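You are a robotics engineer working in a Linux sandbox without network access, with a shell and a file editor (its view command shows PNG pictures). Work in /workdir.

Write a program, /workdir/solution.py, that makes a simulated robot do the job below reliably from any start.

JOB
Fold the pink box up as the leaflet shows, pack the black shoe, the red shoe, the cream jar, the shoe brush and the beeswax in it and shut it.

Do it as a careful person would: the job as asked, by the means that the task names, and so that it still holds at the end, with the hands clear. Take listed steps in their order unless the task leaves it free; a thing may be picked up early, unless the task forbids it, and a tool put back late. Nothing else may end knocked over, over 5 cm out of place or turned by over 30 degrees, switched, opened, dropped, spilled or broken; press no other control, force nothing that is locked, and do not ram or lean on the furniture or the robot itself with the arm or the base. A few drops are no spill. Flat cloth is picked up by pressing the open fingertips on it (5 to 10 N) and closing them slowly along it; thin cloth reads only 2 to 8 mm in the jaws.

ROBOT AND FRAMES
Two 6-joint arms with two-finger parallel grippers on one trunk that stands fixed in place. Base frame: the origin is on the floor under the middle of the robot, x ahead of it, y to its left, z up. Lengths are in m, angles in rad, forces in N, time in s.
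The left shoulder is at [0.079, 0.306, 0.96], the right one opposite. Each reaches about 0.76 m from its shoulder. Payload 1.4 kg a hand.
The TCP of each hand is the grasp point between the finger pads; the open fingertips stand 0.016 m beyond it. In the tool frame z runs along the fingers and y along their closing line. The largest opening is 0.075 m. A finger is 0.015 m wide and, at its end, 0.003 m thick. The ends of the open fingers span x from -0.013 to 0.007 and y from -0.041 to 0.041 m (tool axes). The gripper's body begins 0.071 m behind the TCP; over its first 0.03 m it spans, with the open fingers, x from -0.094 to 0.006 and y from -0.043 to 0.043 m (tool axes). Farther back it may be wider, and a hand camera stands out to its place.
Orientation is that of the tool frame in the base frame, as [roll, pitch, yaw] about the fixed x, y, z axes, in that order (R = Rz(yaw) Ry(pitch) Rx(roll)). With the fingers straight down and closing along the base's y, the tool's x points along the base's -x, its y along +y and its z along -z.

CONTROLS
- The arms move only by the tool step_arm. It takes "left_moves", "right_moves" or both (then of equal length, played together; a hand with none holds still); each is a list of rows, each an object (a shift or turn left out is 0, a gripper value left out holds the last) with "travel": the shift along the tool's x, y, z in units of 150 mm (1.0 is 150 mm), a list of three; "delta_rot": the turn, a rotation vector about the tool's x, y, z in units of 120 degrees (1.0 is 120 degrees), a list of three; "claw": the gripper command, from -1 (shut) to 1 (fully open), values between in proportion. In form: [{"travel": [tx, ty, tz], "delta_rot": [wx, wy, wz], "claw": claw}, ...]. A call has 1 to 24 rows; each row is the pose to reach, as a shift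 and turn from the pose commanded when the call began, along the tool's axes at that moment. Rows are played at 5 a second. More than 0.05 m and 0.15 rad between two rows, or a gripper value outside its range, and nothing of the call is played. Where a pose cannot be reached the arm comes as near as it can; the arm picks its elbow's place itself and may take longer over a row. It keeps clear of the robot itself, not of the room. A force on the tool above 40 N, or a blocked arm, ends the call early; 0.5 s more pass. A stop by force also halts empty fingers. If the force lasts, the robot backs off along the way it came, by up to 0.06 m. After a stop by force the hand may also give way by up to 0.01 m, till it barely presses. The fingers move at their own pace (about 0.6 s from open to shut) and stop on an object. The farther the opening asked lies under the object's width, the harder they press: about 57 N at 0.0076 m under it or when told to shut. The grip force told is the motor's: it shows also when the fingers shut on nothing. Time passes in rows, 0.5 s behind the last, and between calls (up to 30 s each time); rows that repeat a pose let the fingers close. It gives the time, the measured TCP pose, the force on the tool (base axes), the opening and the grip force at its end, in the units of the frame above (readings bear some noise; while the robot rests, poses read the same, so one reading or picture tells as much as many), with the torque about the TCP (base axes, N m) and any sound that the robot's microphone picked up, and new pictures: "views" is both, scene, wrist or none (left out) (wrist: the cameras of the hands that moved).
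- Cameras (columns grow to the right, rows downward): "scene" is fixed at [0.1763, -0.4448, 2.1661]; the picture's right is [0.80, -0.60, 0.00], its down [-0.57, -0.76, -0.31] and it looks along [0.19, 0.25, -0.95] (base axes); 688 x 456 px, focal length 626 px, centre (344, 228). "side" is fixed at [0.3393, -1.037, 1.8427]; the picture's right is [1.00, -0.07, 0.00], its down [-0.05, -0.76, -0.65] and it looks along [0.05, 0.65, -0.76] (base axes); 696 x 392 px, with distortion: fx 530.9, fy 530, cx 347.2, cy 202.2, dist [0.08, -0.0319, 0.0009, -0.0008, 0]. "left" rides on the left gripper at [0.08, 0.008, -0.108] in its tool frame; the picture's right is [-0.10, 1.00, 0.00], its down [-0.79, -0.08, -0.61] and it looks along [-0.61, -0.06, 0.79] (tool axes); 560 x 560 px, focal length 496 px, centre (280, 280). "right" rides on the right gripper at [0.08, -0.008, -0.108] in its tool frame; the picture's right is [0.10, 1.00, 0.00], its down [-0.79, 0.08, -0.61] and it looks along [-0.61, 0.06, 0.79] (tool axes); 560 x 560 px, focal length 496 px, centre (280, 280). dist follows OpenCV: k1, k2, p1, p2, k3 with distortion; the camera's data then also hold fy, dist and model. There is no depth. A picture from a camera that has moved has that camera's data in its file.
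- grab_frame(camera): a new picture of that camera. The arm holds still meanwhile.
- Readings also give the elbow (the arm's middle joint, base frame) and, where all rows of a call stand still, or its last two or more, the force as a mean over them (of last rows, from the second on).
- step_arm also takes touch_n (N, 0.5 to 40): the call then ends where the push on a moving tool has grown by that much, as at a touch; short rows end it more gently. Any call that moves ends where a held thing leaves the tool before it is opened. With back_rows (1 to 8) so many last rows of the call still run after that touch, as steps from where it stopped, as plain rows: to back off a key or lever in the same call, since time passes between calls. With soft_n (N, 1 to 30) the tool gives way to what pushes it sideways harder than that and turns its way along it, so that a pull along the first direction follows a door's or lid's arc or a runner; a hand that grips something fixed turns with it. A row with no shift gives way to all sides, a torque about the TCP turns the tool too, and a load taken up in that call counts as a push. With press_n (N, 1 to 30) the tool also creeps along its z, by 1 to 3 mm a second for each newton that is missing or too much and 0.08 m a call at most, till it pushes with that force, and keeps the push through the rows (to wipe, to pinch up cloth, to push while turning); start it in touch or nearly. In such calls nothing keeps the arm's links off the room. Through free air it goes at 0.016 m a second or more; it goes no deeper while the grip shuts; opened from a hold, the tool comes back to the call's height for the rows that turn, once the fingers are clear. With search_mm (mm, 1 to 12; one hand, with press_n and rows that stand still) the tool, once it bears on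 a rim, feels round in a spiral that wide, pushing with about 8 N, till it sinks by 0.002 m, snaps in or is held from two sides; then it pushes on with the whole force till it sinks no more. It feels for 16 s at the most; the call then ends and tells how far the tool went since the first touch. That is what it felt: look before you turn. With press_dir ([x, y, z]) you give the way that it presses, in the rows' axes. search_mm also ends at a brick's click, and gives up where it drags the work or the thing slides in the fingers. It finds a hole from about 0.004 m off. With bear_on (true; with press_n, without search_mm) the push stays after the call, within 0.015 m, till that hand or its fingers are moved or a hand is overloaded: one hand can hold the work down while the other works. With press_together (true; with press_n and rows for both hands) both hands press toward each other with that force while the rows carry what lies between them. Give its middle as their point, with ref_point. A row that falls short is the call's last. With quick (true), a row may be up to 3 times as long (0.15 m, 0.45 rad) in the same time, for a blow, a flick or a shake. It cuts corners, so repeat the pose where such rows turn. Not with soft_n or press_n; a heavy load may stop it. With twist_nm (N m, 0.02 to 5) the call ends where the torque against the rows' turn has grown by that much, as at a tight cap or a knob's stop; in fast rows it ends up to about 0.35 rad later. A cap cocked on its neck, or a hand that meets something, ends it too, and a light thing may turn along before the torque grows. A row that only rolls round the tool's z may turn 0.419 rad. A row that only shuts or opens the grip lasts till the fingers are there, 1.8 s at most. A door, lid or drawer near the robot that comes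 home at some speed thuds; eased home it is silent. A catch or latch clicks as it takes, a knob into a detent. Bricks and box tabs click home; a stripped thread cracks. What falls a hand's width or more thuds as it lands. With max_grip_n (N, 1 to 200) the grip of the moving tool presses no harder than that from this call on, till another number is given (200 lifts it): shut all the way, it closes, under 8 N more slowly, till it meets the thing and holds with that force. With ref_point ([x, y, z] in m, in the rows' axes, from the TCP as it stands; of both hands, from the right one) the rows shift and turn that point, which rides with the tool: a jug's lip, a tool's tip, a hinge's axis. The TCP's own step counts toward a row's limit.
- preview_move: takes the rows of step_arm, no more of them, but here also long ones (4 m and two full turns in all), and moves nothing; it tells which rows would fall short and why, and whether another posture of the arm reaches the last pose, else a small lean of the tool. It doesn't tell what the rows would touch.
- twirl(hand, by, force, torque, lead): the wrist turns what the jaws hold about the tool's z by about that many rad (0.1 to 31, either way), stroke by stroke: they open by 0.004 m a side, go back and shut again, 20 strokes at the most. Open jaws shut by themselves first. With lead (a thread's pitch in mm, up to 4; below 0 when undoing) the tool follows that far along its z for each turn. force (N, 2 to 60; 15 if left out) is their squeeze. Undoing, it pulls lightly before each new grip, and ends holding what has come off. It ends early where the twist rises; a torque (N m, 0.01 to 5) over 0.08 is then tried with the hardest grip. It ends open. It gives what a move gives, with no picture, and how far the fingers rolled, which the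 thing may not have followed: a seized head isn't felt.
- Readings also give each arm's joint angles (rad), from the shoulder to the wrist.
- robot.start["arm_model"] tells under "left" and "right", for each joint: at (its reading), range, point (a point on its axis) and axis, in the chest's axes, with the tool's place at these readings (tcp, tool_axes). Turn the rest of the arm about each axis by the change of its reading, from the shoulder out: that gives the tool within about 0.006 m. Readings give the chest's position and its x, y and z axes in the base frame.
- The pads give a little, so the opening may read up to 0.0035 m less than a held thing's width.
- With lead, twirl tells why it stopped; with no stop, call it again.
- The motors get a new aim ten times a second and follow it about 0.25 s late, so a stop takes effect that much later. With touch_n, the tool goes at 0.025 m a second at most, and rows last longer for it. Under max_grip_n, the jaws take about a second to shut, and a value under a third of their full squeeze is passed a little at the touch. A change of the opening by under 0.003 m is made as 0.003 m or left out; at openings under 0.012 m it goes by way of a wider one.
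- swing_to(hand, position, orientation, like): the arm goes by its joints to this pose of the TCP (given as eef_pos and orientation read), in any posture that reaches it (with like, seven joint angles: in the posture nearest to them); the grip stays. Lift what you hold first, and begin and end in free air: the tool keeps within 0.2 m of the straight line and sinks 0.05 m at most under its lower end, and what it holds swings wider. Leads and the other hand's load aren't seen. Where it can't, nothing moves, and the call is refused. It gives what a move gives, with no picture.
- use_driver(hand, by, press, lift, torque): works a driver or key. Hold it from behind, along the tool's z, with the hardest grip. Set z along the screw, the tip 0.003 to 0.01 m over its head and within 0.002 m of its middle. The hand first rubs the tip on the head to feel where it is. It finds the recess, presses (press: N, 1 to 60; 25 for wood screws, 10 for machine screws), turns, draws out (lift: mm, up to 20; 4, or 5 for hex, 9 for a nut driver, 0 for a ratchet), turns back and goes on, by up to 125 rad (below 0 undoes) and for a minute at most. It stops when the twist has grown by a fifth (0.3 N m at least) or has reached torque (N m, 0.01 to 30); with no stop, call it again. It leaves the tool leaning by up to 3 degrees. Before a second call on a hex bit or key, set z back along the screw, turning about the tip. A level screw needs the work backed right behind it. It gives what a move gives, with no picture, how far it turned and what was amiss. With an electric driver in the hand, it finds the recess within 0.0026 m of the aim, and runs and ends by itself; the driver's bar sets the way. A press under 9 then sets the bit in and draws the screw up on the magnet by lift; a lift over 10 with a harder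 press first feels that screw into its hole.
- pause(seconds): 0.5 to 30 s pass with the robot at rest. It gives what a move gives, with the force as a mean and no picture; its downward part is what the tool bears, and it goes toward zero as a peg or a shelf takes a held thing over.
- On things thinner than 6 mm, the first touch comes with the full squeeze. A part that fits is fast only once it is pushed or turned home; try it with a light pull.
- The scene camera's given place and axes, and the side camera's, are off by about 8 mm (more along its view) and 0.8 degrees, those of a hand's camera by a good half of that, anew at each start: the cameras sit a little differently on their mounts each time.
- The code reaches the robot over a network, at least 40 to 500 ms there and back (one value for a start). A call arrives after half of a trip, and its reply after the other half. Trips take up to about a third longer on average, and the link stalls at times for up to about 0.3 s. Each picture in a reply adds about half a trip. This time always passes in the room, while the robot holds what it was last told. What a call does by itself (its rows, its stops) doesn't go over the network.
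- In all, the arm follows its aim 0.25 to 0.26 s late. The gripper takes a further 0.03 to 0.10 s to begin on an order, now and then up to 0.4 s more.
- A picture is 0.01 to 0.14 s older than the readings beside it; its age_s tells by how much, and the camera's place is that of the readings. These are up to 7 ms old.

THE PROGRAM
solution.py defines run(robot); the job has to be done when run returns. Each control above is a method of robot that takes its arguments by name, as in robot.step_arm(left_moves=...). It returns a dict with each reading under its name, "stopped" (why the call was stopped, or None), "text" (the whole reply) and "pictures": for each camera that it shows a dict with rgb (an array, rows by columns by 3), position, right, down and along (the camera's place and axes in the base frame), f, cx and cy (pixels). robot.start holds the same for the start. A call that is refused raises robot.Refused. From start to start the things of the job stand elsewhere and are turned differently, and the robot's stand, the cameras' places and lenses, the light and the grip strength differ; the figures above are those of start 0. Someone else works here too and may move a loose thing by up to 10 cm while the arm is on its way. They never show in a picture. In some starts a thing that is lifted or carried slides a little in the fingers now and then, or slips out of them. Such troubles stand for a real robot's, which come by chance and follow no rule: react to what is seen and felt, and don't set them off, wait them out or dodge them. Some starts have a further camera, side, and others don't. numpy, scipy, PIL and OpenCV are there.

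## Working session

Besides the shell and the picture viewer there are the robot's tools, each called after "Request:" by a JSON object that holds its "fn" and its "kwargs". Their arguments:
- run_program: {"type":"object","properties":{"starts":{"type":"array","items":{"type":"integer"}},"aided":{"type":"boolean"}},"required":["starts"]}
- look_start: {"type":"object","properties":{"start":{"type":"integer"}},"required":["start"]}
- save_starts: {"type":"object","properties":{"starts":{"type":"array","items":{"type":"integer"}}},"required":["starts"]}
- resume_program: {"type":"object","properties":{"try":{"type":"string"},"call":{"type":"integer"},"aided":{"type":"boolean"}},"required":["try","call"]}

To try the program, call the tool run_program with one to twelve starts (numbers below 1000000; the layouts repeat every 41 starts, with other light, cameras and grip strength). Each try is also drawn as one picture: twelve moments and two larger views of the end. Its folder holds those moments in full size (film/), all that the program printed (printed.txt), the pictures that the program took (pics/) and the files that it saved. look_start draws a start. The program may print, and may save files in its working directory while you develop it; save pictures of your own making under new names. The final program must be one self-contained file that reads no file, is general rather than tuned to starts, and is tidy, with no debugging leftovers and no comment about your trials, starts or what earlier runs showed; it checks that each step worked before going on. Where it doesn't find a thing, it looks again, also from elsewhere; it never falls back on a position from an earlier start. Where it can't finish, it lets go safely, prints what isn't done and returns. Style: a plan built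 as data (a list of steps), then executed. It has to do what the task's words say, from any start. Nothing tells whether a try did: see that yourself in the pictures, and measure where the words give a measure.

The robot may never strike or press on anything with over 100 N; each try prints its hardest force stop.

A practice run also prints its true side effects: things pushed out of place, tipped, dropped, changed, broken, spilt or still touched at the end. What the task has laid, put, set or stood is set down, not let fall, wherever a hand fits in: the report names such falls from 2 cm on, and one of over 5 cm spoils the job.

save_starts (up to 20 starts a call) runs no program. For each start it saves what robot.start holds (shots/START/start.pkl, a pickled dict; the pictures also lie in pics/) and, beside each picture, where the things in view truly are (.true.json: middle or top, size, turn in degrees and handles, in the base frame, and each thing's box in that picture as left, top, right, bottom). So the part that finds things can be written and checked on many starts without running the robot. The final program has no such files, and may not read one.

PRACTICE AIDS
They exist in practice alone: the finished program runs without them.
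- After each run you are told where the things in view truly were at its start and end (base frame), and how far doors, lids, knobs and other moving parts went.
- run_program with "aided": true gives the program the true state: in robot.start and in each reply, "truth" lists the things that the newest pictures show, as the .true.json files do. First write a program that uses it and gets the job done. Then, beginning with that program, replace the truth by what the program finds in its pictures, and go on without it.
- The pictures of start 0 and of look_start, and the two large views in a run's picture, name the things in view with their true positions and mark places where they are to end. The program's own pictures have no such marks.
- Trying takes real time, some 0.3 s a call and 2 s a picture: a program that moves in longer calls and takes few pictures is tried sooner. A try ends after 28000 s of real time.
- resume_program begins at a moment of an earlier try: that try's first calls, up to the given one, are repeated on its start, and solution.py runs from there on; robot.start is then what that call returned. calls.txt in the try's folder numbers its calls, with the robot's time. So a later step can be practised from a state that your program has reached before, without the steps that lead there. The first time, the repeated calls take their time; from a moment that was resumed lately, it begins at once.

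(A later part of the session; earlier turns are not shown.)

```bash
cd /workdir; cat src/g_fold.py
```

```text
# ---------------------------------------------------------------- folding

def check_box(cell, hand, *ways):
    """Make sure from close by, else from above, that the box has not been moved, and let the ways follow it."""
    world, before = cell.world, cell.world.box()
    world.doubt_box(2, 0.7)
    seen = any(world.see_box(cell.look(camera)) > 0.6 for camera in (hand, "scene"))
    print("  check", hand, seen, apart(world.box(), before))  #D
    expect(seen and (apart(world.box(), before) < (12, 4)).all(), "the box is not where it was")
    for way in ways:
        way.follow(before, world.box())


def take_hold(hold):
    hold.arm.move(hold.at(45), hold.at(28))
    hold.arm.settle(1.5)
    hold.arm.move(hold.at(8), hold.at(3), hold.at(0), *[hold.at(0, 1)] * 3, step=10)
    show("hold", hold)
    expect(length(hold.miss()) < 12 and hold.arm.gap() > 1, "the hand did not get hold of the box")


def let_go(hold):
    hold.arm.move(*[hold.at(0)] * 3, hold.at(15), hold.at(60), step=15)


def take_places(cell, way, hold=None):
    """Bring the working hand over its place, and let the other one hold the box."""
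    park(cell, OTHER[way.arm.hand])
    travel(way.arm, Pose(way.outline()[0].tool, OPEN))
    if hold:
        travel(hold.arm, hold.at(60))
        check_box(cell, hold.arm.hand, way, hold)
        take_hold(hold)
    check_box(cell, way.arm.hand, way)


@contextlib.contextmanager
def in_place(cell, way, hold=None):
    take_places(cell, way, hold)
    yield way.arm
    if hold:
        let_go(hold)
    park(cell, OTHER[way.arm.hand])


def swept(angles, name, *stages, without=()):
    """The box's points at all stages of a crease's turn."""
    fixed = set(PANELS) - set(family(name))
    return np.concatenate([surface(angles, without)] + [surface({**angles, name: stage}, fixed) for stage in stages])


class SideStroke(Finger):
    """The outer finger's pad lifts a side wall by its edge."""

    WIDTH, YIELD, FIRM, LEAN, GAP = 41.1, 5.7, 11.0, 4.0, 74.0

    def beside(self, height, force=(0, 0), off=5.0):
        return self.at(self.WIDTH + off, height - CARD / 2, self.LEAN, self.GAP, force)

    def along_arc(self, angle, rest, overlap, most):
        """The pose with the wall at an angle, its edge so far up the pad, and the force that this takes."""
        need = self.YIELD * np.clip((angle - rest) / (18 + 0.4 * rest), 0, 1)
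        inward = min(most, max(need, 2.0) / max(sin(angle), 0.01))
        lift = (need - inward * sin(angle)) / max(cos(angle), 0.3)
        x, z = self.WIDTH * cos(angle) + CARD / 2 * sin(angle), self.WIDTH * sin(angle) - CARD / 2 * cos(angle)
        return self.at(x, z - overlap, self.LEAN, self.GAP, (-inward, lift))

    def outline(self):
        return [self.beside(60), self.along_arc(0, 0, 0, self.FIRM), self.along_arc(24, 0, 0, self.FIRM),
                self.along_arc(45, 5, 3, 8), self.along_arc(70, 5, 3, 8)]


def lift_side_ways(angles, name):
    frame, outward = crease_frame(angles, name), np.sign(CREASE[name][0, 3])
    strokes = [SideStroke(frame, sense, pitch) for sense in (1, -1) for pitch in (-30, -20, -10, 0, 10, 20)]
    holding = holds([(-outward * x, 0) for x in (20, 45, 70)], (-35, -15, 0, 15, 35), (2 * outward, 0, -23))
    return [(Ways(strokes, surface(angles, family(name))), Ways(holding, swept(angles, name, 70)))]


def touch_table(finger, above, down):
    """Set the fingertip on the table, and take the height read there for the table's."""
    finger.arm.move(above)
    finger.arm.settle()
    finger.arm.move(Pose(down.tool, down.gap, at=down.at), down, step=5)
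    if -1.5 < finger.miss()[2] < 5:
        finger.frame = shift(z=finger.miss()[2]) @ finger.frame


def meet_edge(stroke, force):
    """Push the finger against the flap's edge, and take the place where it stops for the edge's. Tells if it does stop."""
    touch_table(stroke, stroke.beside(10), stroke.beside(0, (0, -2)))
    stroke.arm.move(stroke.beside(0, (-3, -3), 0), stroke.beside(0, (-force, -2), 0), step=6)
    if length(stroke.miss()[:2]) > 16:
        return False
    stroke.frame = shift(*np.clip(stroke.miss()[:2], -10, 10)) @ stroke.frame
    stroke.arm.move(stroke.beside(0, (-force, -2), 0), step=6)
    show("anch", stroke)
    return True


def lift_side(cell, name, stroke, hold):
    """A first, short stroke leaves the edge a little off the table, so that the second gets under it."""
    with in_place(cell, stroke, hold) as arm:
        frame = stroke.frame
        cell.world.set_angle(name, 0, 15)
        for angle in range(10, 39, 4) if meet_edge(stroke, stroke.FIRM) else ():
            arm.move(stroke.along_arc(angle, 0, 0, stroke.FIRM), step=3)
            show(angle, stroke)
            if stroke.push()[0] > -6:
                arm.move(stroke.at(-20, 25, stroke.LEAN, stroke.GAP))
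            if stroke.place()[1] > stroke.WIDTH * sin(23) - CARD / 2:
                break
        stroke.frame = frame
        arm.move(stroke.beside(12), step=12)
        if not meet_edge(stroke, 8):
            arm.move(stroke.beside(0))
        arm.move(*[stroke.along_arc(angle, 5, 3, 8) for angle in range(10, 71, 5)], step=3)
        show("up", stroke)
        lifted = stroke.push()[0] < -2.5
        stroke.frame = frame
        arm.move(stroke.at(stroke.place()[0], 35, stroke.LEAN, stroke.GAP), stroke.beside(35), stroke.beside(60), step=10)
        expect(lifted, f"the {name} slipped off the finger")
        cell.world.set_angle(name, 43, 5)


class Clamp(Finger):
    """The jaws take a raised flap from its free edge and turn it round its crease; the table holds the rest flat."""

    RADIUS, PEAK = 18.0, 152.0

    def around(self, angle, inner=0.0, outer=0.0, back=0.0, press=0.0):
        """The tool in line with the flap at an angle, the pads so far to its inner and outer side."""
        radius = self.RADIUS + back
        return self.at(radius * cos(angle) + outer * sin(angle), radius * sin(angle) - outer * cos(angle),
                       90 - angle, inner + outer, (0, -press))

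    def outline(self):
        return [self.around(75, 8, 32, 60), self.around(75, 8, 32), self.around(110), self.around(self.PEAK, press=3)]


def bend_side_ways(angles, name):
    frame = crease_frame(angles, name)
    clamps = [Clamp(frame, sense, pitch) for sense in (1, -1) for pitch in (-40, -30, -20, -10, 0, 10, 20)]
    return [(Ways(clamps, surface(angles, family(name))), None)]


def bend_side(cell, name, clamp):
    with in_place(cell, clamp) as arm:
        arm.move(clamp.around(75, 8, 32, 60), clamp.around(75, 8, 32, 30))
        arm.settle(1.5)
        arm.move(clamp.around(75, 8, 32))
        show("astride", clamp)
        cell.world.set_angle(name, 0, 30)
        arm.move(*[clamp.around(75, 8, outer) for outer in (24, 16, 8)], *[clamp.around(75, half, half) for half in (4, 0, 0, 0)])
        show("clamped", clamp)
        expect(1 < arm.gap() < 7, f"the {name} is not between the jaws")
        arm.move(*[clamp.around(angle, press=3) for angle in np.linspace(80, clamp.PEAK, 12)], turn=7)
        cell.call("pause", seconds=7)
        show("over", clamp)
        arm.move(*[clamp.around(angle) for angle in range(135, 84, -10)])
        arm.move(*[clamp.around(85, 12, 12)] * 3, clamp.around(85, 12, 12, 60))
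        show("rel", clamp)
        cell.world.set_angle(name, 85, 3)


def mix(before, after, share):
    return {name: angle + (after[name] - angle) * share for name, angle in before.items()}


class Grip(Way):
    """The jaws take a flap and lead it from where it stands over a peak, and back to where it will rest.

    With no pitch the tool points at the crease, else partly along it. To spare the wrist it may start rolled ahead
    of the flap, which the jaws then bring round as they shut.
    """

    def __init__(self, name, stages, sense, pitch, ahead, spot):
        self.name, self.spot, self.pitch, self.sense, self.ahead = name, spot, pitch, sense, ahead
        self.start, self.peak, self.rest = stages
        self.taken = {**self.start, name: self.start[name] + ahead}
        self.turn = rz(pitch) @ pose_of(np.c_[(0, sense, 0), (0, 0, -sense), (-1, 0, 0)])
        self.frame, self.cost = np.eye(4), ahead / 15

    def at(self, angles, play=0.0, back=0.0):
        lead, pivot = max(self.taken[self.name] - angles[self.name], 0), 8 * cos(self.pitch)
        flap = self.frame @ crease_frame(angles, self.name) @ ry(-angles[self.name]) @ shift(*self.spot)
        return Pose(flap @ shift(pivot) @ ry(-lead) @ shift(-pivot) @ self.turn @ shift(z=-TIP - back), 2 * play + 0.5 * lead)

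    def through(self, before, after, count):
        return [self.at(mix(before, after, share)) for share in np.linspace(0, 1, count)]

    def outline(self):
        return [self.at(self.start, 10, 50), self.at(self.start, 10), *self.through(self.taken, self.peak, 4), self.at(self.rest, 10, 50)]


def grip_ways(angles, name, peak, places, touched, holding, held=()):
    """Ways to grip a flap at places given as (pitch, spot), and to hold the box meanwhile."""
    peak = {**angles, **peak}
    rest = {**mix(peak, angles, 0.6), name: 0.635 * (peak[name] - 11)}
    grips = [Grip(name, (angles, peak, rest), sense, pitch, ahead, spot)
             for sense in (1, -1) for pitch, spot in places for ahead in (0, 25, 50)]
    stages = [mix(angles, peak, share) for share in (0, 0, 0, 1 / 3, 2 / 3, 1)] + [rest]
    return [(Ways(grips, [surface(stage, touched) for stage in stages]),
             Ways(holding, np.concatenate([surface(stage, held) for stage in stages[2:6]])))]


def ear_ways(angles, name):
    outward, up = np.sign(CREASE[name][0, 3]), np.sign(crease_frame(angles, name)[2, 1])
    places = [(up * pitch, (33 - 6 * cos(pitch), up)) for pitch in (60, 75, 90, 105, 120)]
    spots = [(-outward * x, y) for x, y in ((65, 0), (80, 175), (0, 200), (70, -125))]
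    return grip_ways(angles, name, {name: 153}, places, (name, PANELS[name][0]), holds(spots, (-45, 0, 45, 90), (0, 0, -8)))


def wing_ways(angles, name):
    up = np.sign(CREASE[name][0, 3])
    places = [(up * pitch, (16 + 8 * sin(pitch), up * 18 * sin(pitch))) for pitch in (20, 40, 55, 70, 85)]
    return grip_ways(angles, name, {name: 145, "back wall": min(angles["back wall"], 30)}, places, [name], front_pinches(-75, -40, 0, 40, 75), FRONT)


def flap_ways(angles, name):
    places = [(pitch, (15 + 6 * abs(sin(pitch)), 85 * np.sign(pitch) * (abs(pitch) > 35))) for pitch in range(-75, 76, 15)]
    return grip_ways(angles, name, {name: 118, "back wall": min(angles["back wall"], 20)}, places, [name], front_pinches(-75, -40, 0, 40, 75), FRONT)


def turn_flap(cell, name, grip, hold):
    with in_place(cell, grip, hold) as arm:
        arm.move(*[grip.at(grip.start, 10, 50)] * 2, grip.at(grip.start, 10, 30))
        arm.settle(1.5)
        arm.move(grip.at(grip.start, 10), grip.at(grip.start, 4), *grip.through(grip.start, grip.taken, 5), *[grip.at(grip.taken)] * 3, step=10)
        show("clamped", grip)
        expect(1 < arm.gap() < 7, f"the {name} is not between the jaws")
        arm.move(*grip.through(grip.taken, grip.peak, 12), turn=7)
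        cell.call("pause", seconds=5)
        show("over", grip)
        expect(arm.gap() > 1, f"the {name} slipped from the jaws")
        arm.move(*grip.through(grip.peak, grip.rest, 6), *[grip.at(grip.rest, 10)] * 2, grip.at(grip.rest, 10, 50), turn=7)
        show("rel", grip)
        for crease, angle in grip.rest.items():
            if abs(angle - grip.start[crease]) > 0.1:
                cell.world.set_angle(crease, angle, 5)


class Roll(Finger):
    """The inner fingertip lifts the front wall by the inner wall's edge, pushes it over and presses it down inside."""

    WIDTH, TORQUE, BACK, GAP, LEAN = 87.6, 270.0, 2.7, 55.0, -2.0
    TOP, TOP_WIDTH = 41.1, 6.6

    def tip(self, x, z, force=(0, 0), gap=GAP, lean=LEAN):
        return self.at(x, z, lean, gap, force, inner=True)

    def beside(self, height, force=(0, 0), off=5.0):
        return self.tip(self.WIDTH + self.BACK + off, height - CARD / 2, force)

    def rising(self, angle, overlap, rest=None, peak=45):
        """The three panels rise as one, their edge so far up the finger's back; rest is where they spring back to."""
        need = np.interp(angle, (0, 22, 40, 85), (0, 300, 310, 220)) / self.WIDTH
        inward = min(8.0, max(need, 2.0) / max(sin(angle), 0.01))
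        if rest:
            need *= np.clip((angle - rest) / (peak - rest), 0, 1)
            inward = need / sin(angle)
        lift = (need - inward * sin(angle)) / max(cos(angle), 0.3)
        x, z = self.WIDTH * cos(angle) + CARD / 2 * sin(angle), self.WIDTH * sin(angle) - CARD / 2 * cos(angle)
        return self.tip(x + self.BACK + 0.17 * overlap, z - overlap, (-inward, lift))

    def tipping(self, angle, overlap):
        """The front wall stands against the sides, and the inner wall tips over by an angle."""
        radius = self.WIDTH - self.TOP - overlap
        along, across = np.array([-sin(angle), cos(angle)]), np.array([-cos(angle), -sin(angle)])
        x, z = (self.BACK, self.TOP) + radius * along - CARD / 2 * across
        force = np.interp(angle, (0, 28, 90), (0, 255, 210)) / radius
        ease = np.interp(angle, (45, 80), (0, 1))
        return self.tip(x + 2 * ease, z, (1.3 * ease - force * cos(angle), -force * sin(angle)))

    def astride(self, gap, z, press=0.0):
        """The jaws lie round the doubled wall."""
        return self.tip(-4.5 - max(gap - 9, 0) / 2, z, (0, -press), gap, 0)

    def outline(self):
        return [self.beside(60), self.rising(0, 0), self.rising(45, 3), self.tipping(28, 8), self.tipping(60, 8),
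                self.tip(-30, 31, (1, -10), 42, 0), self.tip(-8, 5, (0, -22), 0, 0)]


def roll_ways(angles, name):
    frame = crease_frame(angles, name)
    rolls = [Roll(frame, sense, pitch) for sense in (1, -1) for pitch in (-30, -20, -10, 0, 10, 20)]
    holding = holds([(x, 45) for x in (-35, 0, 35)], (70, 90, 110), (0, -3, -22))
    return [(Ways(rolls, surface(angles, FRONT)), Ways(holding, swept(angles, name, 90)))]


def raise_front(roll):
    """Each stroke leaves the edge higher, so that the next gets farther under it; the last tips the inner wall over."""
    arm, frame = roll.arm, roll.frame
    meet_edge(roll, 7)
    arm.move(*[roll.rising(angle, 0) for angle in (6, 12, 18, 20, 18, 12, 6)], roll.beside(4, (-2, 0), 0), roll.beside(4), step=4)
    show("rel", roll)
    roll.frame = frame
    meet_edge(roll, 5)
    arm.move(*[roll.rising(angle, 3) for angle in range(5, 46, 5)], step=5)
    show(45, roll)
    expect(roll.push()[0] < -1.5, "the front wall slipped off the finger")
    arm.move(*[roll.rising(angle, 3, 20) for angle in range(40, 9, -10)], roll.beside(6), step=10)
    arm.move(*[roll.rising(angle, 9, 18, 40) for angle in (*range(12, 61, 4), *range(65, 96, 5))], step=8)
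    show(95, roll)
    for last in range(30, 91, 15):
        arm.move(*[roll.tipping(angle, 9) for angle in (last - 10, last - 5, last)], step=5)
        show(("tip", last), roll)
        expect(length(roll.push()) > 3, "the inner wall slipped off the finger")


def latch_front(cell, roll):
    """Press the inner wall down, pinch it home, and push it down under a light grip till its tabs click."""
    arm, clicks = roll.arm, cell.clicks
    for x, z, force in ((-30, 36, 8), (-30, 31, 10), (-28, 25, 10), (-26, 19, 9), (-23, 13, 7), (-23, 13, 10), (-23, 13, 13)):
        arm.move(roll.tip(x, z, (1, -force), 42, 0), step=4)
        show(("down", z), roll)
        if roll.place()[1] < 17:
            break
    for gap in (26, 20, 14):
        arm.move(*[roll.tip(1.5 - gap, 10, (0, 0), gap, 0)] * 2, step=4)
    for grip in (15, 13, 16, 14, 18, 12):
        if arm.gap() > 10:
            arm.move(*[roll.astride(0, 10)] * 6, *[roll.astride(0, 5, 22)] * 4, step=4, max_grip_n=200)
            show("pinched", roll)
        if cell.clicks < clicks + 2:
            arm.move(*[roll.astride(20, 13)] * 4, step=4)
            arm.move(*[roll.astride(0, 13)] * 8, step=4, max_grip_n=grip)
            arm.move(*[roll.astride(0, 5, 22)] * 4, step=4)
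            show(("pushed", grip, arm.reading("grasp_force")), roll)
        if cell.clicks >= clicks + 2:
            break
    arm.move(roll.astride(0, 6), *[roll.astride(28, 8)] * 4, step=4, max_grip_n=200)
    expect(cell.clicks >= clicks + 2, "the inner wall's tabs did not click into their slots")
    arm.move(roll.astride(28, 70))
    show("rel", roll)


def roll_front(cell, name, roll, hold):
    with in_place(cell, roll, hold):
        raise_front(roll)
        latch_front(cell, roll)
        for crease, angle in ((name, 90), ("wall top", 82), ("inner wall", 98)):
            cell.world.set_angle(crease, angle, 0.05)


class LidStroke(Finger):
    """The back of the shut fingers goes under the edge of the lid's flap and raises lid and back wall."""

    WIDTH, TILT, MOST = 201.5, 8.0, 96.0

    def beside(self, height):
        return self.at(self.WIDTH + 12, height, 30, 0.0)

    def under(self, angle, rest=0.0):
        """The edge lies on the fingers' back at an angle; rest is where the lid springs back to."""
        need, overlap = np.interp(angle, (rest, rest + 26, 100), (0, 260, 220)) / self.WIDTH, 20.0
        lean, slant = np.interp(angle, (20, 80), (30, 10)), max(angle, 35)
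        x = self.WIDTH * cos(angle) + 6 - overlap * sin(lean)
        return self.at(x, self.WIDTH * sin(angle) - overlap * cos(lean), lean, 0.0, (-need * cos(90 - slant), need * sin(90 - slant)))

    def outline(self):
        return [self.beside(70), self.beside(3)] + [self.under(angle) for angle in (10, 35, 60, 80, self.MOST)]


def raise_lid_ways(angles, name):
    frame = crease_frame(angles, name)
    strokes = [LidStroke(frame, sense, pitch, along) for sense in (1, -1) for pitch in (-30, -15, 0, 15) for along in (-60, 0, 60)]
    return [(Ways(strokes, surface(angles, family(name))),
             Ways(front_pinches(-60, 0, 60, height=15), swept({**angles, "lid": 22}, name, 20, 45, 70, 86, without=FRONT)))]


def raise_lid(cell, name, stroke, hold):
    """The holding hand tips the box, so that the lid's edge comes off the table."""
    with in_place(cell, stroke, hold) as arm:
        toe = hold.frame @ shift(y=-72.2)
        hold.arm.move(hold.at(0, 1).moved(toe @ rx(stroke.TILT) @ inverse(toe)), turn=2)
        show("tilt", hold)
        arm.move(*[stroke.beside(70)] * 2, stroke.beside(25))
        arm.settle(1.5)
        arm.move(stroke.beside(3), stroke.under(7), step=8)
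        show("under", stroke)
        cell.world.set_angle(name, 0, 30)
        arm.move(*[stroke.under(angle) for angle in range(10, 35, 4)], step=10)
        show(34, stroke)
        expect(stroke.push()[0] < -0.7, "the fingers did not get under the lid")
        hold.arm.move(hold.at(0, 1), turn=2)
        arm.move(*[stroke.under(angle) for angle in np.arange(36, stroke.MOST + 1, 4)], step=16)
        show("top", stroke)
        cell.call("pause", seconds=3)
        arm.move(*[stroke.under(angle, 54) for angle in range(92, 41, -5)], step=20)
        arm.move(Pose(shift(z=50) @ arm.goal.tool))
        show("back", stroke)
        cell.world.set_angle(name, 42, 15)
        cell.world.set_angle("lid", 1, 2)
```

```bash
cd /workdir; cat src/h_pack.py src/i_move.py
```

```text
# ---------------------------------------------------------------- handling the things

SLOTS = {"black shoe": (52, -24, 0), "red shoe": (52, 32, 0), "cream jar": (-84, -20, 0),
         "shoe brush": (-62, 40, 0), "beeswax": (-33, -20, 90)}
HOVER = 80.0


class Grasp(Way):
    """The jaws take a thing across, pitched along it. If they come skewed, they turn it their way as they shut."""

    def __init__(self, name, across, pitch, skew=0):
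        long, wide, high = THINGS[name]
        self.frame, self.skew, self.kind = np.eye(4), skew, (across % 180 * (long > wide), pitch)
        self.width = long if abs(sin(across)) > 0.9 else wide
        self.turn = shift(z=max(high / 2, 14)) @ rz(across) @ DOWN @ ry(pitch) @ shift(z=10 - TIP)
        self.cost = abs(pitch) / 10 + abs(skew) / 4 + (self.width > wide)

    def at(self, height, gap, skewed=False):
        return Pose(self.frame @ shift(z=height) @ rz(self.skew * skewed) @ self.turn, gap)


class Pick(Grasp):
    def outline(self):
        return [self.at(height, min(self.width + 30, OPEN), True) for height in (HOVER, 35, 0)]


class Place(Grasp):
    def outline(self):
        return [self.at(height, self.width + 2) for height in (HOVER, 35, 0)]


class Transfers:
    """The ways in which either hand can pick a thing up, to choose from for a goal."""

    def __init__(self, cell, name, obstacles):
        long, wide, _ = THINGS[name]
        turns = range(0, 360, 30 if long == wide else 90 if long < 60 else 180)
        choices = list(itertools.product(turns, range(-45, 46, 15)))
        skews = (0,) if long == wide else (-30, -15, 0, 15, 30)
        picks = Ways([Pick(name, *choice, skew) for choice in choices for skew in skews], NOTHING)
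        self.options, self.hope, self.easy = [], -np.inf, False
        for arm in cell.arms.values():
            best = {pick.kind: (room, pick.given(arm, cell.things[name]))
                    for pick, room, _ in reversed(picks.open_to(arm, cell.things[name], obstacles))}
            if best:
                places = [Place(name, *choice) for choice in choices]
                self.options.append((arm, best, Ways([place for place in places if place.kind in best], NOTHING)))
            for room, pick in best.values():
                self.hope, self.easy = max(self.hope, room - pick.cost), self.easy or (abs(pick.kind[1]) <= 15 and room > 7)

    def best(self, goal, obstacles, least, spare):
        """The best score above the least, and the pick and the place that have it."""
        best = least, []
        for arm, picks, places in self.options:
            for place, room, _ in places.open_to(arm, goal, obstacles, spare):
                its_room, pick = picks[place.kind]
                if min(room, its_room) - pick.cost > best[0]:
                    best = min(room, its_room) - pick.cost, [pick, place.given(arm, goal)]
        return best


def look_for(cell, view, name, expected):
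    """A thing's pose near where it is expected, turned as little from that as can be."""
    score, seen = see_thing(view, cell.world, name, [expected[:2, 3]], 26, expected[2, 3] - TABLE)
    print("  look", name, "%.2f" % score, None if seen is None else place_of(seen) - place_of(expected))  #D
    if score > LIKELY[name]:
        return shift(*seen[:3, 3]) @ rz(place_of(expected)[2] + wrap(place_of(seen)[2] - place_of(expected)[2], min(LOOKS[name][3], 180)))


def pick_up(cell, name, pick):
    arm = pick.arm
    park(cell, OTHER[arm.hand])
    seen = look_for(cell, peek(arm, apply(pick.frame, (0, 0, 15)), pick.at(HOVER, OPEN, True).tool), name, pick.frame)
    if seen is None:
        del cell.things[name]
    expect(seen is not None and (apart(seen, pick.frame) < (20, 20)).all(), f"the {name} is not where it was")
    pick.frame = cell.things[name] = seen
    above, near, down = pick.outline()
    travel(arm, above)
    arm.move(near.toward(down, -0.3))
    arm.settle(1.5)
    arm.move(down, step=12)
    show("astride", pick)
    expect(pick.miss()[2] < 3, f"the fingers came down on the {name}")
    arm.move(*[pick.at(0, 0.0, True)] * 7, max_grip_n=20)
    show("gripped", pick)
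    expect(-10 < arm.gap() - pick.width < 3, f"the {name} is not between the jaws")
    arm.load = apply(inverse(pick.turn), thing_points(name))
    del cell.things[name]
    arm.move(pick.at(15, 0.0, True), pick.at(50, 0.0, True), step=15, holding=True)


def set_down(cell, name, place):
    """Lower the thing to its place, allowing for how it lies in the jaws; gives the pose at which it is left."""
    arm, goal = place.arm, place.frame
    travel(arm, place.at(50, 0.0))
    arm.settle(1.5)
    expect(arm.gap() > 10, f"the {name} slipped from the jaws")
    held = arm.tool() @ inverse(place.turn)
    held = box_at(*place_of(held)) @ shift(z=held[2, 3] - TABLE)
    seen = look_for(cell, cell.look(arm.hand), name, held)
    if seen is not None and (apart(seen, held) > (3, 3)).any():
        place.frame = goal @ inverse(seen) @ held
    arm.move(place.at(40, 0.0), place.at(10, 0.0), place.at(-2, 0.0), step=10, holding=True)
    show("down", place)
    expect(place.miss()[2] < 6, f"the {name} did not come down to its place")
    gap = arm.gap() + 10
    arm.move(*[place.at(-1, gap)] * 3, max_grip_n=200)
    arm.load = None
    arm.move(place.at(35, gap), place.at(HOVER, gap), step=15)
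    seen = look_for(cell, cell.look(arm.hand), name, goal)
    return goal if seen is None else seen


def slot(cell, name, box):
    """A thing's place in the box; the shoes go to the end that lies to the left."""
    sides = [np.sign(pose[0, 3] * SLOTS[other][0]) for other, pose in cell.packed.items()]
    x, y, yaw = SLOTS[name]
    return box @ shift(x * (sides[0] if sides else np.copysign(1, box[1, 0])), y, CARD) @ rz(yaw)


def transfer(cell, name, pick, place):
    """Take a thing into the box or to another place on the table."""
    pick_up(cell, name, pick)
    pose = set_down(cell, name, place)
    if pose[2, 3] > TABLE + CARD / 2:
        cell.packed[name] = inverse(cell.world.box()) @ pose
    else:
        cell.things[name] = pose
        cell.put_aside.add(name)


class Space:
    """The part of the table that the box and the hands are going to need."""

    def __init__(self, cell, boxes, poses=()):
        points = surface(cell.world.angles(), lowest=0)
        floor = np.r_[points[points[:, 2] < 50, :2], grid(range(-100, 101, 25), range(-50, 51, 25))]
        floor = apply(np.array([cell.world.box(), *boxes]), np.c_[floor, np.zeros(len(floor))])[..., :2]
        self.floor, self.poses = cKDTree(floor.reshape(-1, 2)), stack(poses) if poses else None

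    def room(self, points):
        """How much room a thing, given as points, leaves."""
        room = self.floor.query(points[:, :2])[0].min() - 14
        return room if self.poses is None else min(room, hand_clearance(self.poses.tool, self.poses.gap, points).min() - 6)


def ways_aside(cell, name, space):
    """The pick and place that take a thing out of a space: far from the table's middle, but in easy reach."""
    obstacles = cell.obstacles(name)
    goals = box_at(*grid(np.arange(cell.near_edge + 34, 600, 25), np.arange(cell.left_edge - 34, -600, -25), range(0, 180, 30)).T)
    points = apply(goals, thing_points(name)[::3])
    crowding = np.maximum(45 - cKDTree(obstacles).query(points, distance_upper_bound=50)[0].min(1), 0)
    reach = np.min([length(goals[:, :2, 3] - foot[:2, 3]) for foot in FOOT.values()], 0)
    costs = np.maximum(400 - length(goals[:, :2, 3] - (390, 0)), 0) / 15 + crowding / 4 + np.maximum(abs(reach - 340) - 120, 0) / 8
    usable = (cell.inside_table(points).min(1) > 8) & (crowding < 25) & (space.floor.query(points[..., :2], distance_upper_bound=30)[0].min(1) > 24)
    transfers, best = Transfers(cell, name, obstacles), (-np.inf, [])
    for i in sorted(np.flatnonzero(usable), key=costs.__getitem__):
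        if min(transfers.hope, 14) - costs[i] <= best[0]:
            break
        if space.room(points[i]) > 10:
            score, ways = transfers.best(goals[i], obstacles, max(best[0] + costs[i], 0), -10)
            best = max(best, (min(score, 14) - costs[i] if ways else -np.inf, ways), key=lambda option: option[0])
    if best[1]: print("== aside", name, "%.0f" % best[0], best[1][0].arm.hand, place_of(cell.things[name]), place_of(best[1][1].frame))  #D
    return best[1]


def make_room(cell, space):
    """Put aside what lies in a space; tells whether anything did."""
    rooms = {name: space.room(apply(pose, thing_points(name))) for name, pose in cell.things.items()}
    crowding = sorted((name for name in rooms if rooms[name] < 0), key=rooms.get, reverse=True)
    for name in crowding:
        ways = ways_aside(cell, name, space)
        expect(ways, f"there is no place to put the {name} aside")
        transfer(cell, name, *ways)
    return bool(crowding)


# ---------------------------------------------------------------- moving the box

def glide(stops):
    """The box's poses, at most 20 mm and 5 degrees apart, on the straight ways between places."""
    stops = np.array(stops)
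    legs = [np.linspace(a, b, int(max(length((b - a)[:2]) / 20, abs(b - a)[2] / 5)) + 2)[1:] for a, b in zip(stops, stops[1:])]
    return box_at(*np.concatenate([stops[:1], *legs]).T)


def box_room(cell, boxes):
    """The room that the box has at some poses: to the fixtures, to the robot, and before it tips off the table."""
    points = apply(boxes, surface(cell.world.angles(), lowest=0)[::2])
    rooms = [cKDTree(cell.fixtures).query(points, distance_upper_bound=40)[0] - 5, beam_distance(points), points[..., 0] - 70,
             cell.inside_table(apply(boxes, [(0, 0, 0), (0, 55, 0)])) - 30]
    return np.min([room.min(-1) for room in rooms], 0)


class Routes:
    """The ways on which the box has room to go from where it is: straight, or by a spot on which it is turned."""

    def __init__(self, cell):
        self.cell, self.start, self.spans = cell, place_of(cell.world.box()), {}
        self.least = min(10, box_room(cell, cell.world.box()) - 2)

    def clear(self, boxes):
        return box_room(self.cell, boxes) >= self.least

    def span(self, spot):
        """The least and the greatest turn that the box can make on a spot."""
        if spot not in self.spans:
            self.spans[spot] = 1, -1
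            if self.clear(glide([self.start, (*spot, self.start[2])])).all():
                clear = self.clear(box_at(*spot, self.start[2] + np.arange(0, 361, 6)))
                self.spans[spot] = 6 - 6 * np.cumprod(clear[::-1]).sum(), 6 * np.cumprod(clear).sum() - 6
        return self.spans[spot]

    def to(self, goal):
        """The box's poses on the shortest way to a goal, if there is one."""
        start, goal, options = self.start, place_of(goal), []
        turn = wrap(goal[2] - start[2])
        for turn in (turn, turn - np.copysign(360, turn)):
            options += [(turn, None)] + [(turn, spot) for spot in itertools.product(range(300, 501, 25), range(-160, 241, 40))]

        def stops(turn, spot):
            return np.array([start] + ([(*spot, start[2]), (*spot, start[2] + turn)] if spot else []) + [(*goal[:2], start[2] + turn)])

        for turn, spot in sorted(options, key=lambda option: length(np.diff(stops(*option), axis=0) * (1, 1, 4)).sum()):
            if spot is None or self.span(spot)[0] <= turn <= self.span(spot)[1]:
                if self.clear(glide(stops(turn, spot)[-2:])).all():
                    return glide(stops(turn, spot))


class Press:
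    """Shut fingertips that press on a spot of the flat blank and take it along."""

    FORCE, DRAG = 9.0, 0.4
    SPOTS = [(panel.format(end), (sign * x, y)) for sign, end in zip((-1, 1), ENDS) for panel, x, y in (
        ("inner wall", 100, -140), ("front wall", 105, -91), ("{} front ear", 142, -94), ("{} back ear", 142, 88),
        ("back wall", 105, 88), ("{} wing", 133, 175), ("lid", 95, 130), ("lid", 95, 215), ("lid flap", 85, 252))]

    def __init__(self, arm, spot, lean):
        self.arm, self.spot, self.lean = arm, np.array([*spot, CARD]), lean

    def at(self, box, height=0.0, way=None):
        """Over the spot, or pressing on it and dragging it some way."""
        point, end = apply(box, self.spot) + (0, 0, height), np.array([-FINGER_END * np.sign(self.lean), 0, TIP])
        force = (0, 0, 0) if way is None else self.FORCE * (self.DRAG * unit(way) - (0, 0, 1))
        return Pose(shift(*point) @ upright(self.arm.hand, point, self.lean) @ shift(*-end), 0.0, force, end)

    def along(self, boxes):
        return [self.at(box, 0, way) for box, way in zip(boxes, np.gradient(apply(boxes, self.spot), axis=0))]


def best_slide(cell, boxes):
    """The two presses that can take the blank farthest through a row of poses, and how many poses that is."""
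    angles, options = cell.world.angles(), {}
    flat = [spot for panel, spot in Press.SPOTS if apply(unfold(np.eye(4), angles)[panel], (*spot, 0))[2] < 1.5]
    for hand, arm in cell.arms.items():
        presses = [Press(arm, spot, lean) for spot in flat for lean in (0, 15, 30)]
        poses = stack([stack([press.at(boxes[0], 60), *press.along(boxes)]) for press in presses])
        room, filled = sweep(arm, poses, cell.fixtures)
        room[:, 1:] = np.minimum(room[:, 1:], hand_clearance(inverse(boxes) @ poses.tool[:, 1:], poses.gap[:, 1:], surface(angles)))
        options[hand] = list(zip(presses, np.minimum.accumulate(room, 1), filled))
    pairs = []
    for (this, this_room, these), (that, that_room, those) in itertools.product(*options.values()):
        span, room = length(this.spot - that.spot), np.minimum(this_room, that_room)
        if span > 150 and room[2] > 5:
            cost = max(300 - span, 0) / 15 + (this.lean + that.lean) / 10
            pairs.append(((room > 5).sum() - 1, min(room[room > 5][-1], 12) - cost, [this, that], these, those))
    best = (1, 0, None)
    for count, score, presses, these, those in sorted(pairs, key=lambda pair: pair[:2], reverse=True):
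        if count > best[0]:
            clear = np.minimum.accumulate(between(these, those)) > 12
            best = max(best, (min(count, clear.sum() - 1), score, presses), key=lambda option: option[:2])
    return best[0], best[2]


def slide(cell, presses, boxes):
    def move(poses, **options):
        cell.move({press.arm: poses(press) for press in presses}, **options)

    park(cell)
    for press in presses:
        travel(press.arm, press.at(boxes[0], 60))
    check_box(cell, presses[0].arm.hand)
    move(lambda press: [press.at(boxes[0], 8)], step=20)
    move(lambda press: [press.at(boxes[0]), press.at(boxes[0], 0, np.zeros(3)), press.along(boxes)[0]], step=6)
    move(lambda press: press.along(boxes)[1:], step=11)
    cell.world.set_box(boxes[-1], 8, 3)
    move(lambda press: [press.at(boxes[-1], 0, np.zeros(3)), press.at(boxes[-1]), press.at(boxes[-1], 60)], step=12)


def best_carry(cell, boxes):
    """The pinch that can take the box farthest through a row of poses, and how many poses that is."""
    angles, best = cell.world.angles(), (1, -np.inf, None)
    sides = [f"{end} side" for end in ENDS if angles[f"{end} side"] > 75]
    walls = [crease_frame(angles, name) @ ry(4) @ shift(y=y, z=23) @ rz(90) for name in sides for y in (-35, 0, 35)]
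    ways = Ways(pinches(walls, CARD) + (front_pinches(-70, 0, 70) if angles["inner wall"] > 80 else []),
                np.r_[surface(angles, sides + FRONT), cell.contents()])
    for arm in cell.arms.values():
        rooms = dict(zip(ways.ways, ways.room))
        for count, box in enumerate(boxes, 1):
            rooms = {way: min(room, rooms[way]) for way, room, _ in ways.open_to(arm, box, cell.fixtures) if way in rooms and room > 5}
            if not rooms:
                break
            way = max(rooms, key=lambda way: rooms[way] - way.cost)
            best = max(best, (count, rooms[way] - way.cost, way.given(arm, boxes[0])), key=lambda option: option[:2])
    return best[0], best[2]


def carry(cell, pinch, boxes):
    with in_place(cell, pinch) as arm:
        take_hold(pinch)
        start = inverse(cell.world.box())
        arm.move(*[pinch.at(0, 1).moved(box @ start) for box in boxes[1:]], step=14, turn=5)
        arm.settle(1.5)
        pinch.frame = boxes[-1]
        cell.world.set_box(boxes[-1], 6, 2)
        let_go(pinch)


def bring_box(cell, goal):
    """Take the box to a goal leg by leg: by a wall if one stands, else by pressing on it."""
    for _ in range(8):
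        if (apart(cell.world.box(), goal) < (10, 4)).all():
            return
        boxes = Routes(cell).to(goal)
        expect(boxes is not None, "the box has no way to where it should go")
        walled = any(cell.world.angle(f"{end} side") > 75 for end in ENDS)
        count, means = (best_carry if walled else best_slide)(cell, boxes)
        expect(count > 1, "the hands cannot move the box on")
        print("== leg", place_of(boxes[0]), place_of(boxes[count - 1]), count, "of", len(boxes), means.arm.hand if walled else [(p.spot[:2], p.lean) for p in means])  #D
        start, leg = inverse(boxes[0]), boxes[:count]
        poses = [means.at(0).moved(box @ start) for box in leg] if walled else [pose for press in means for pose in press.along(leg)]
        if not make_room(cell, Space(cell, boxes, poses)):
            (carry if walled else slide)(cell, means, leg)
        survey(cell)
    raise Stuck("the box does not get to where it should go")
```

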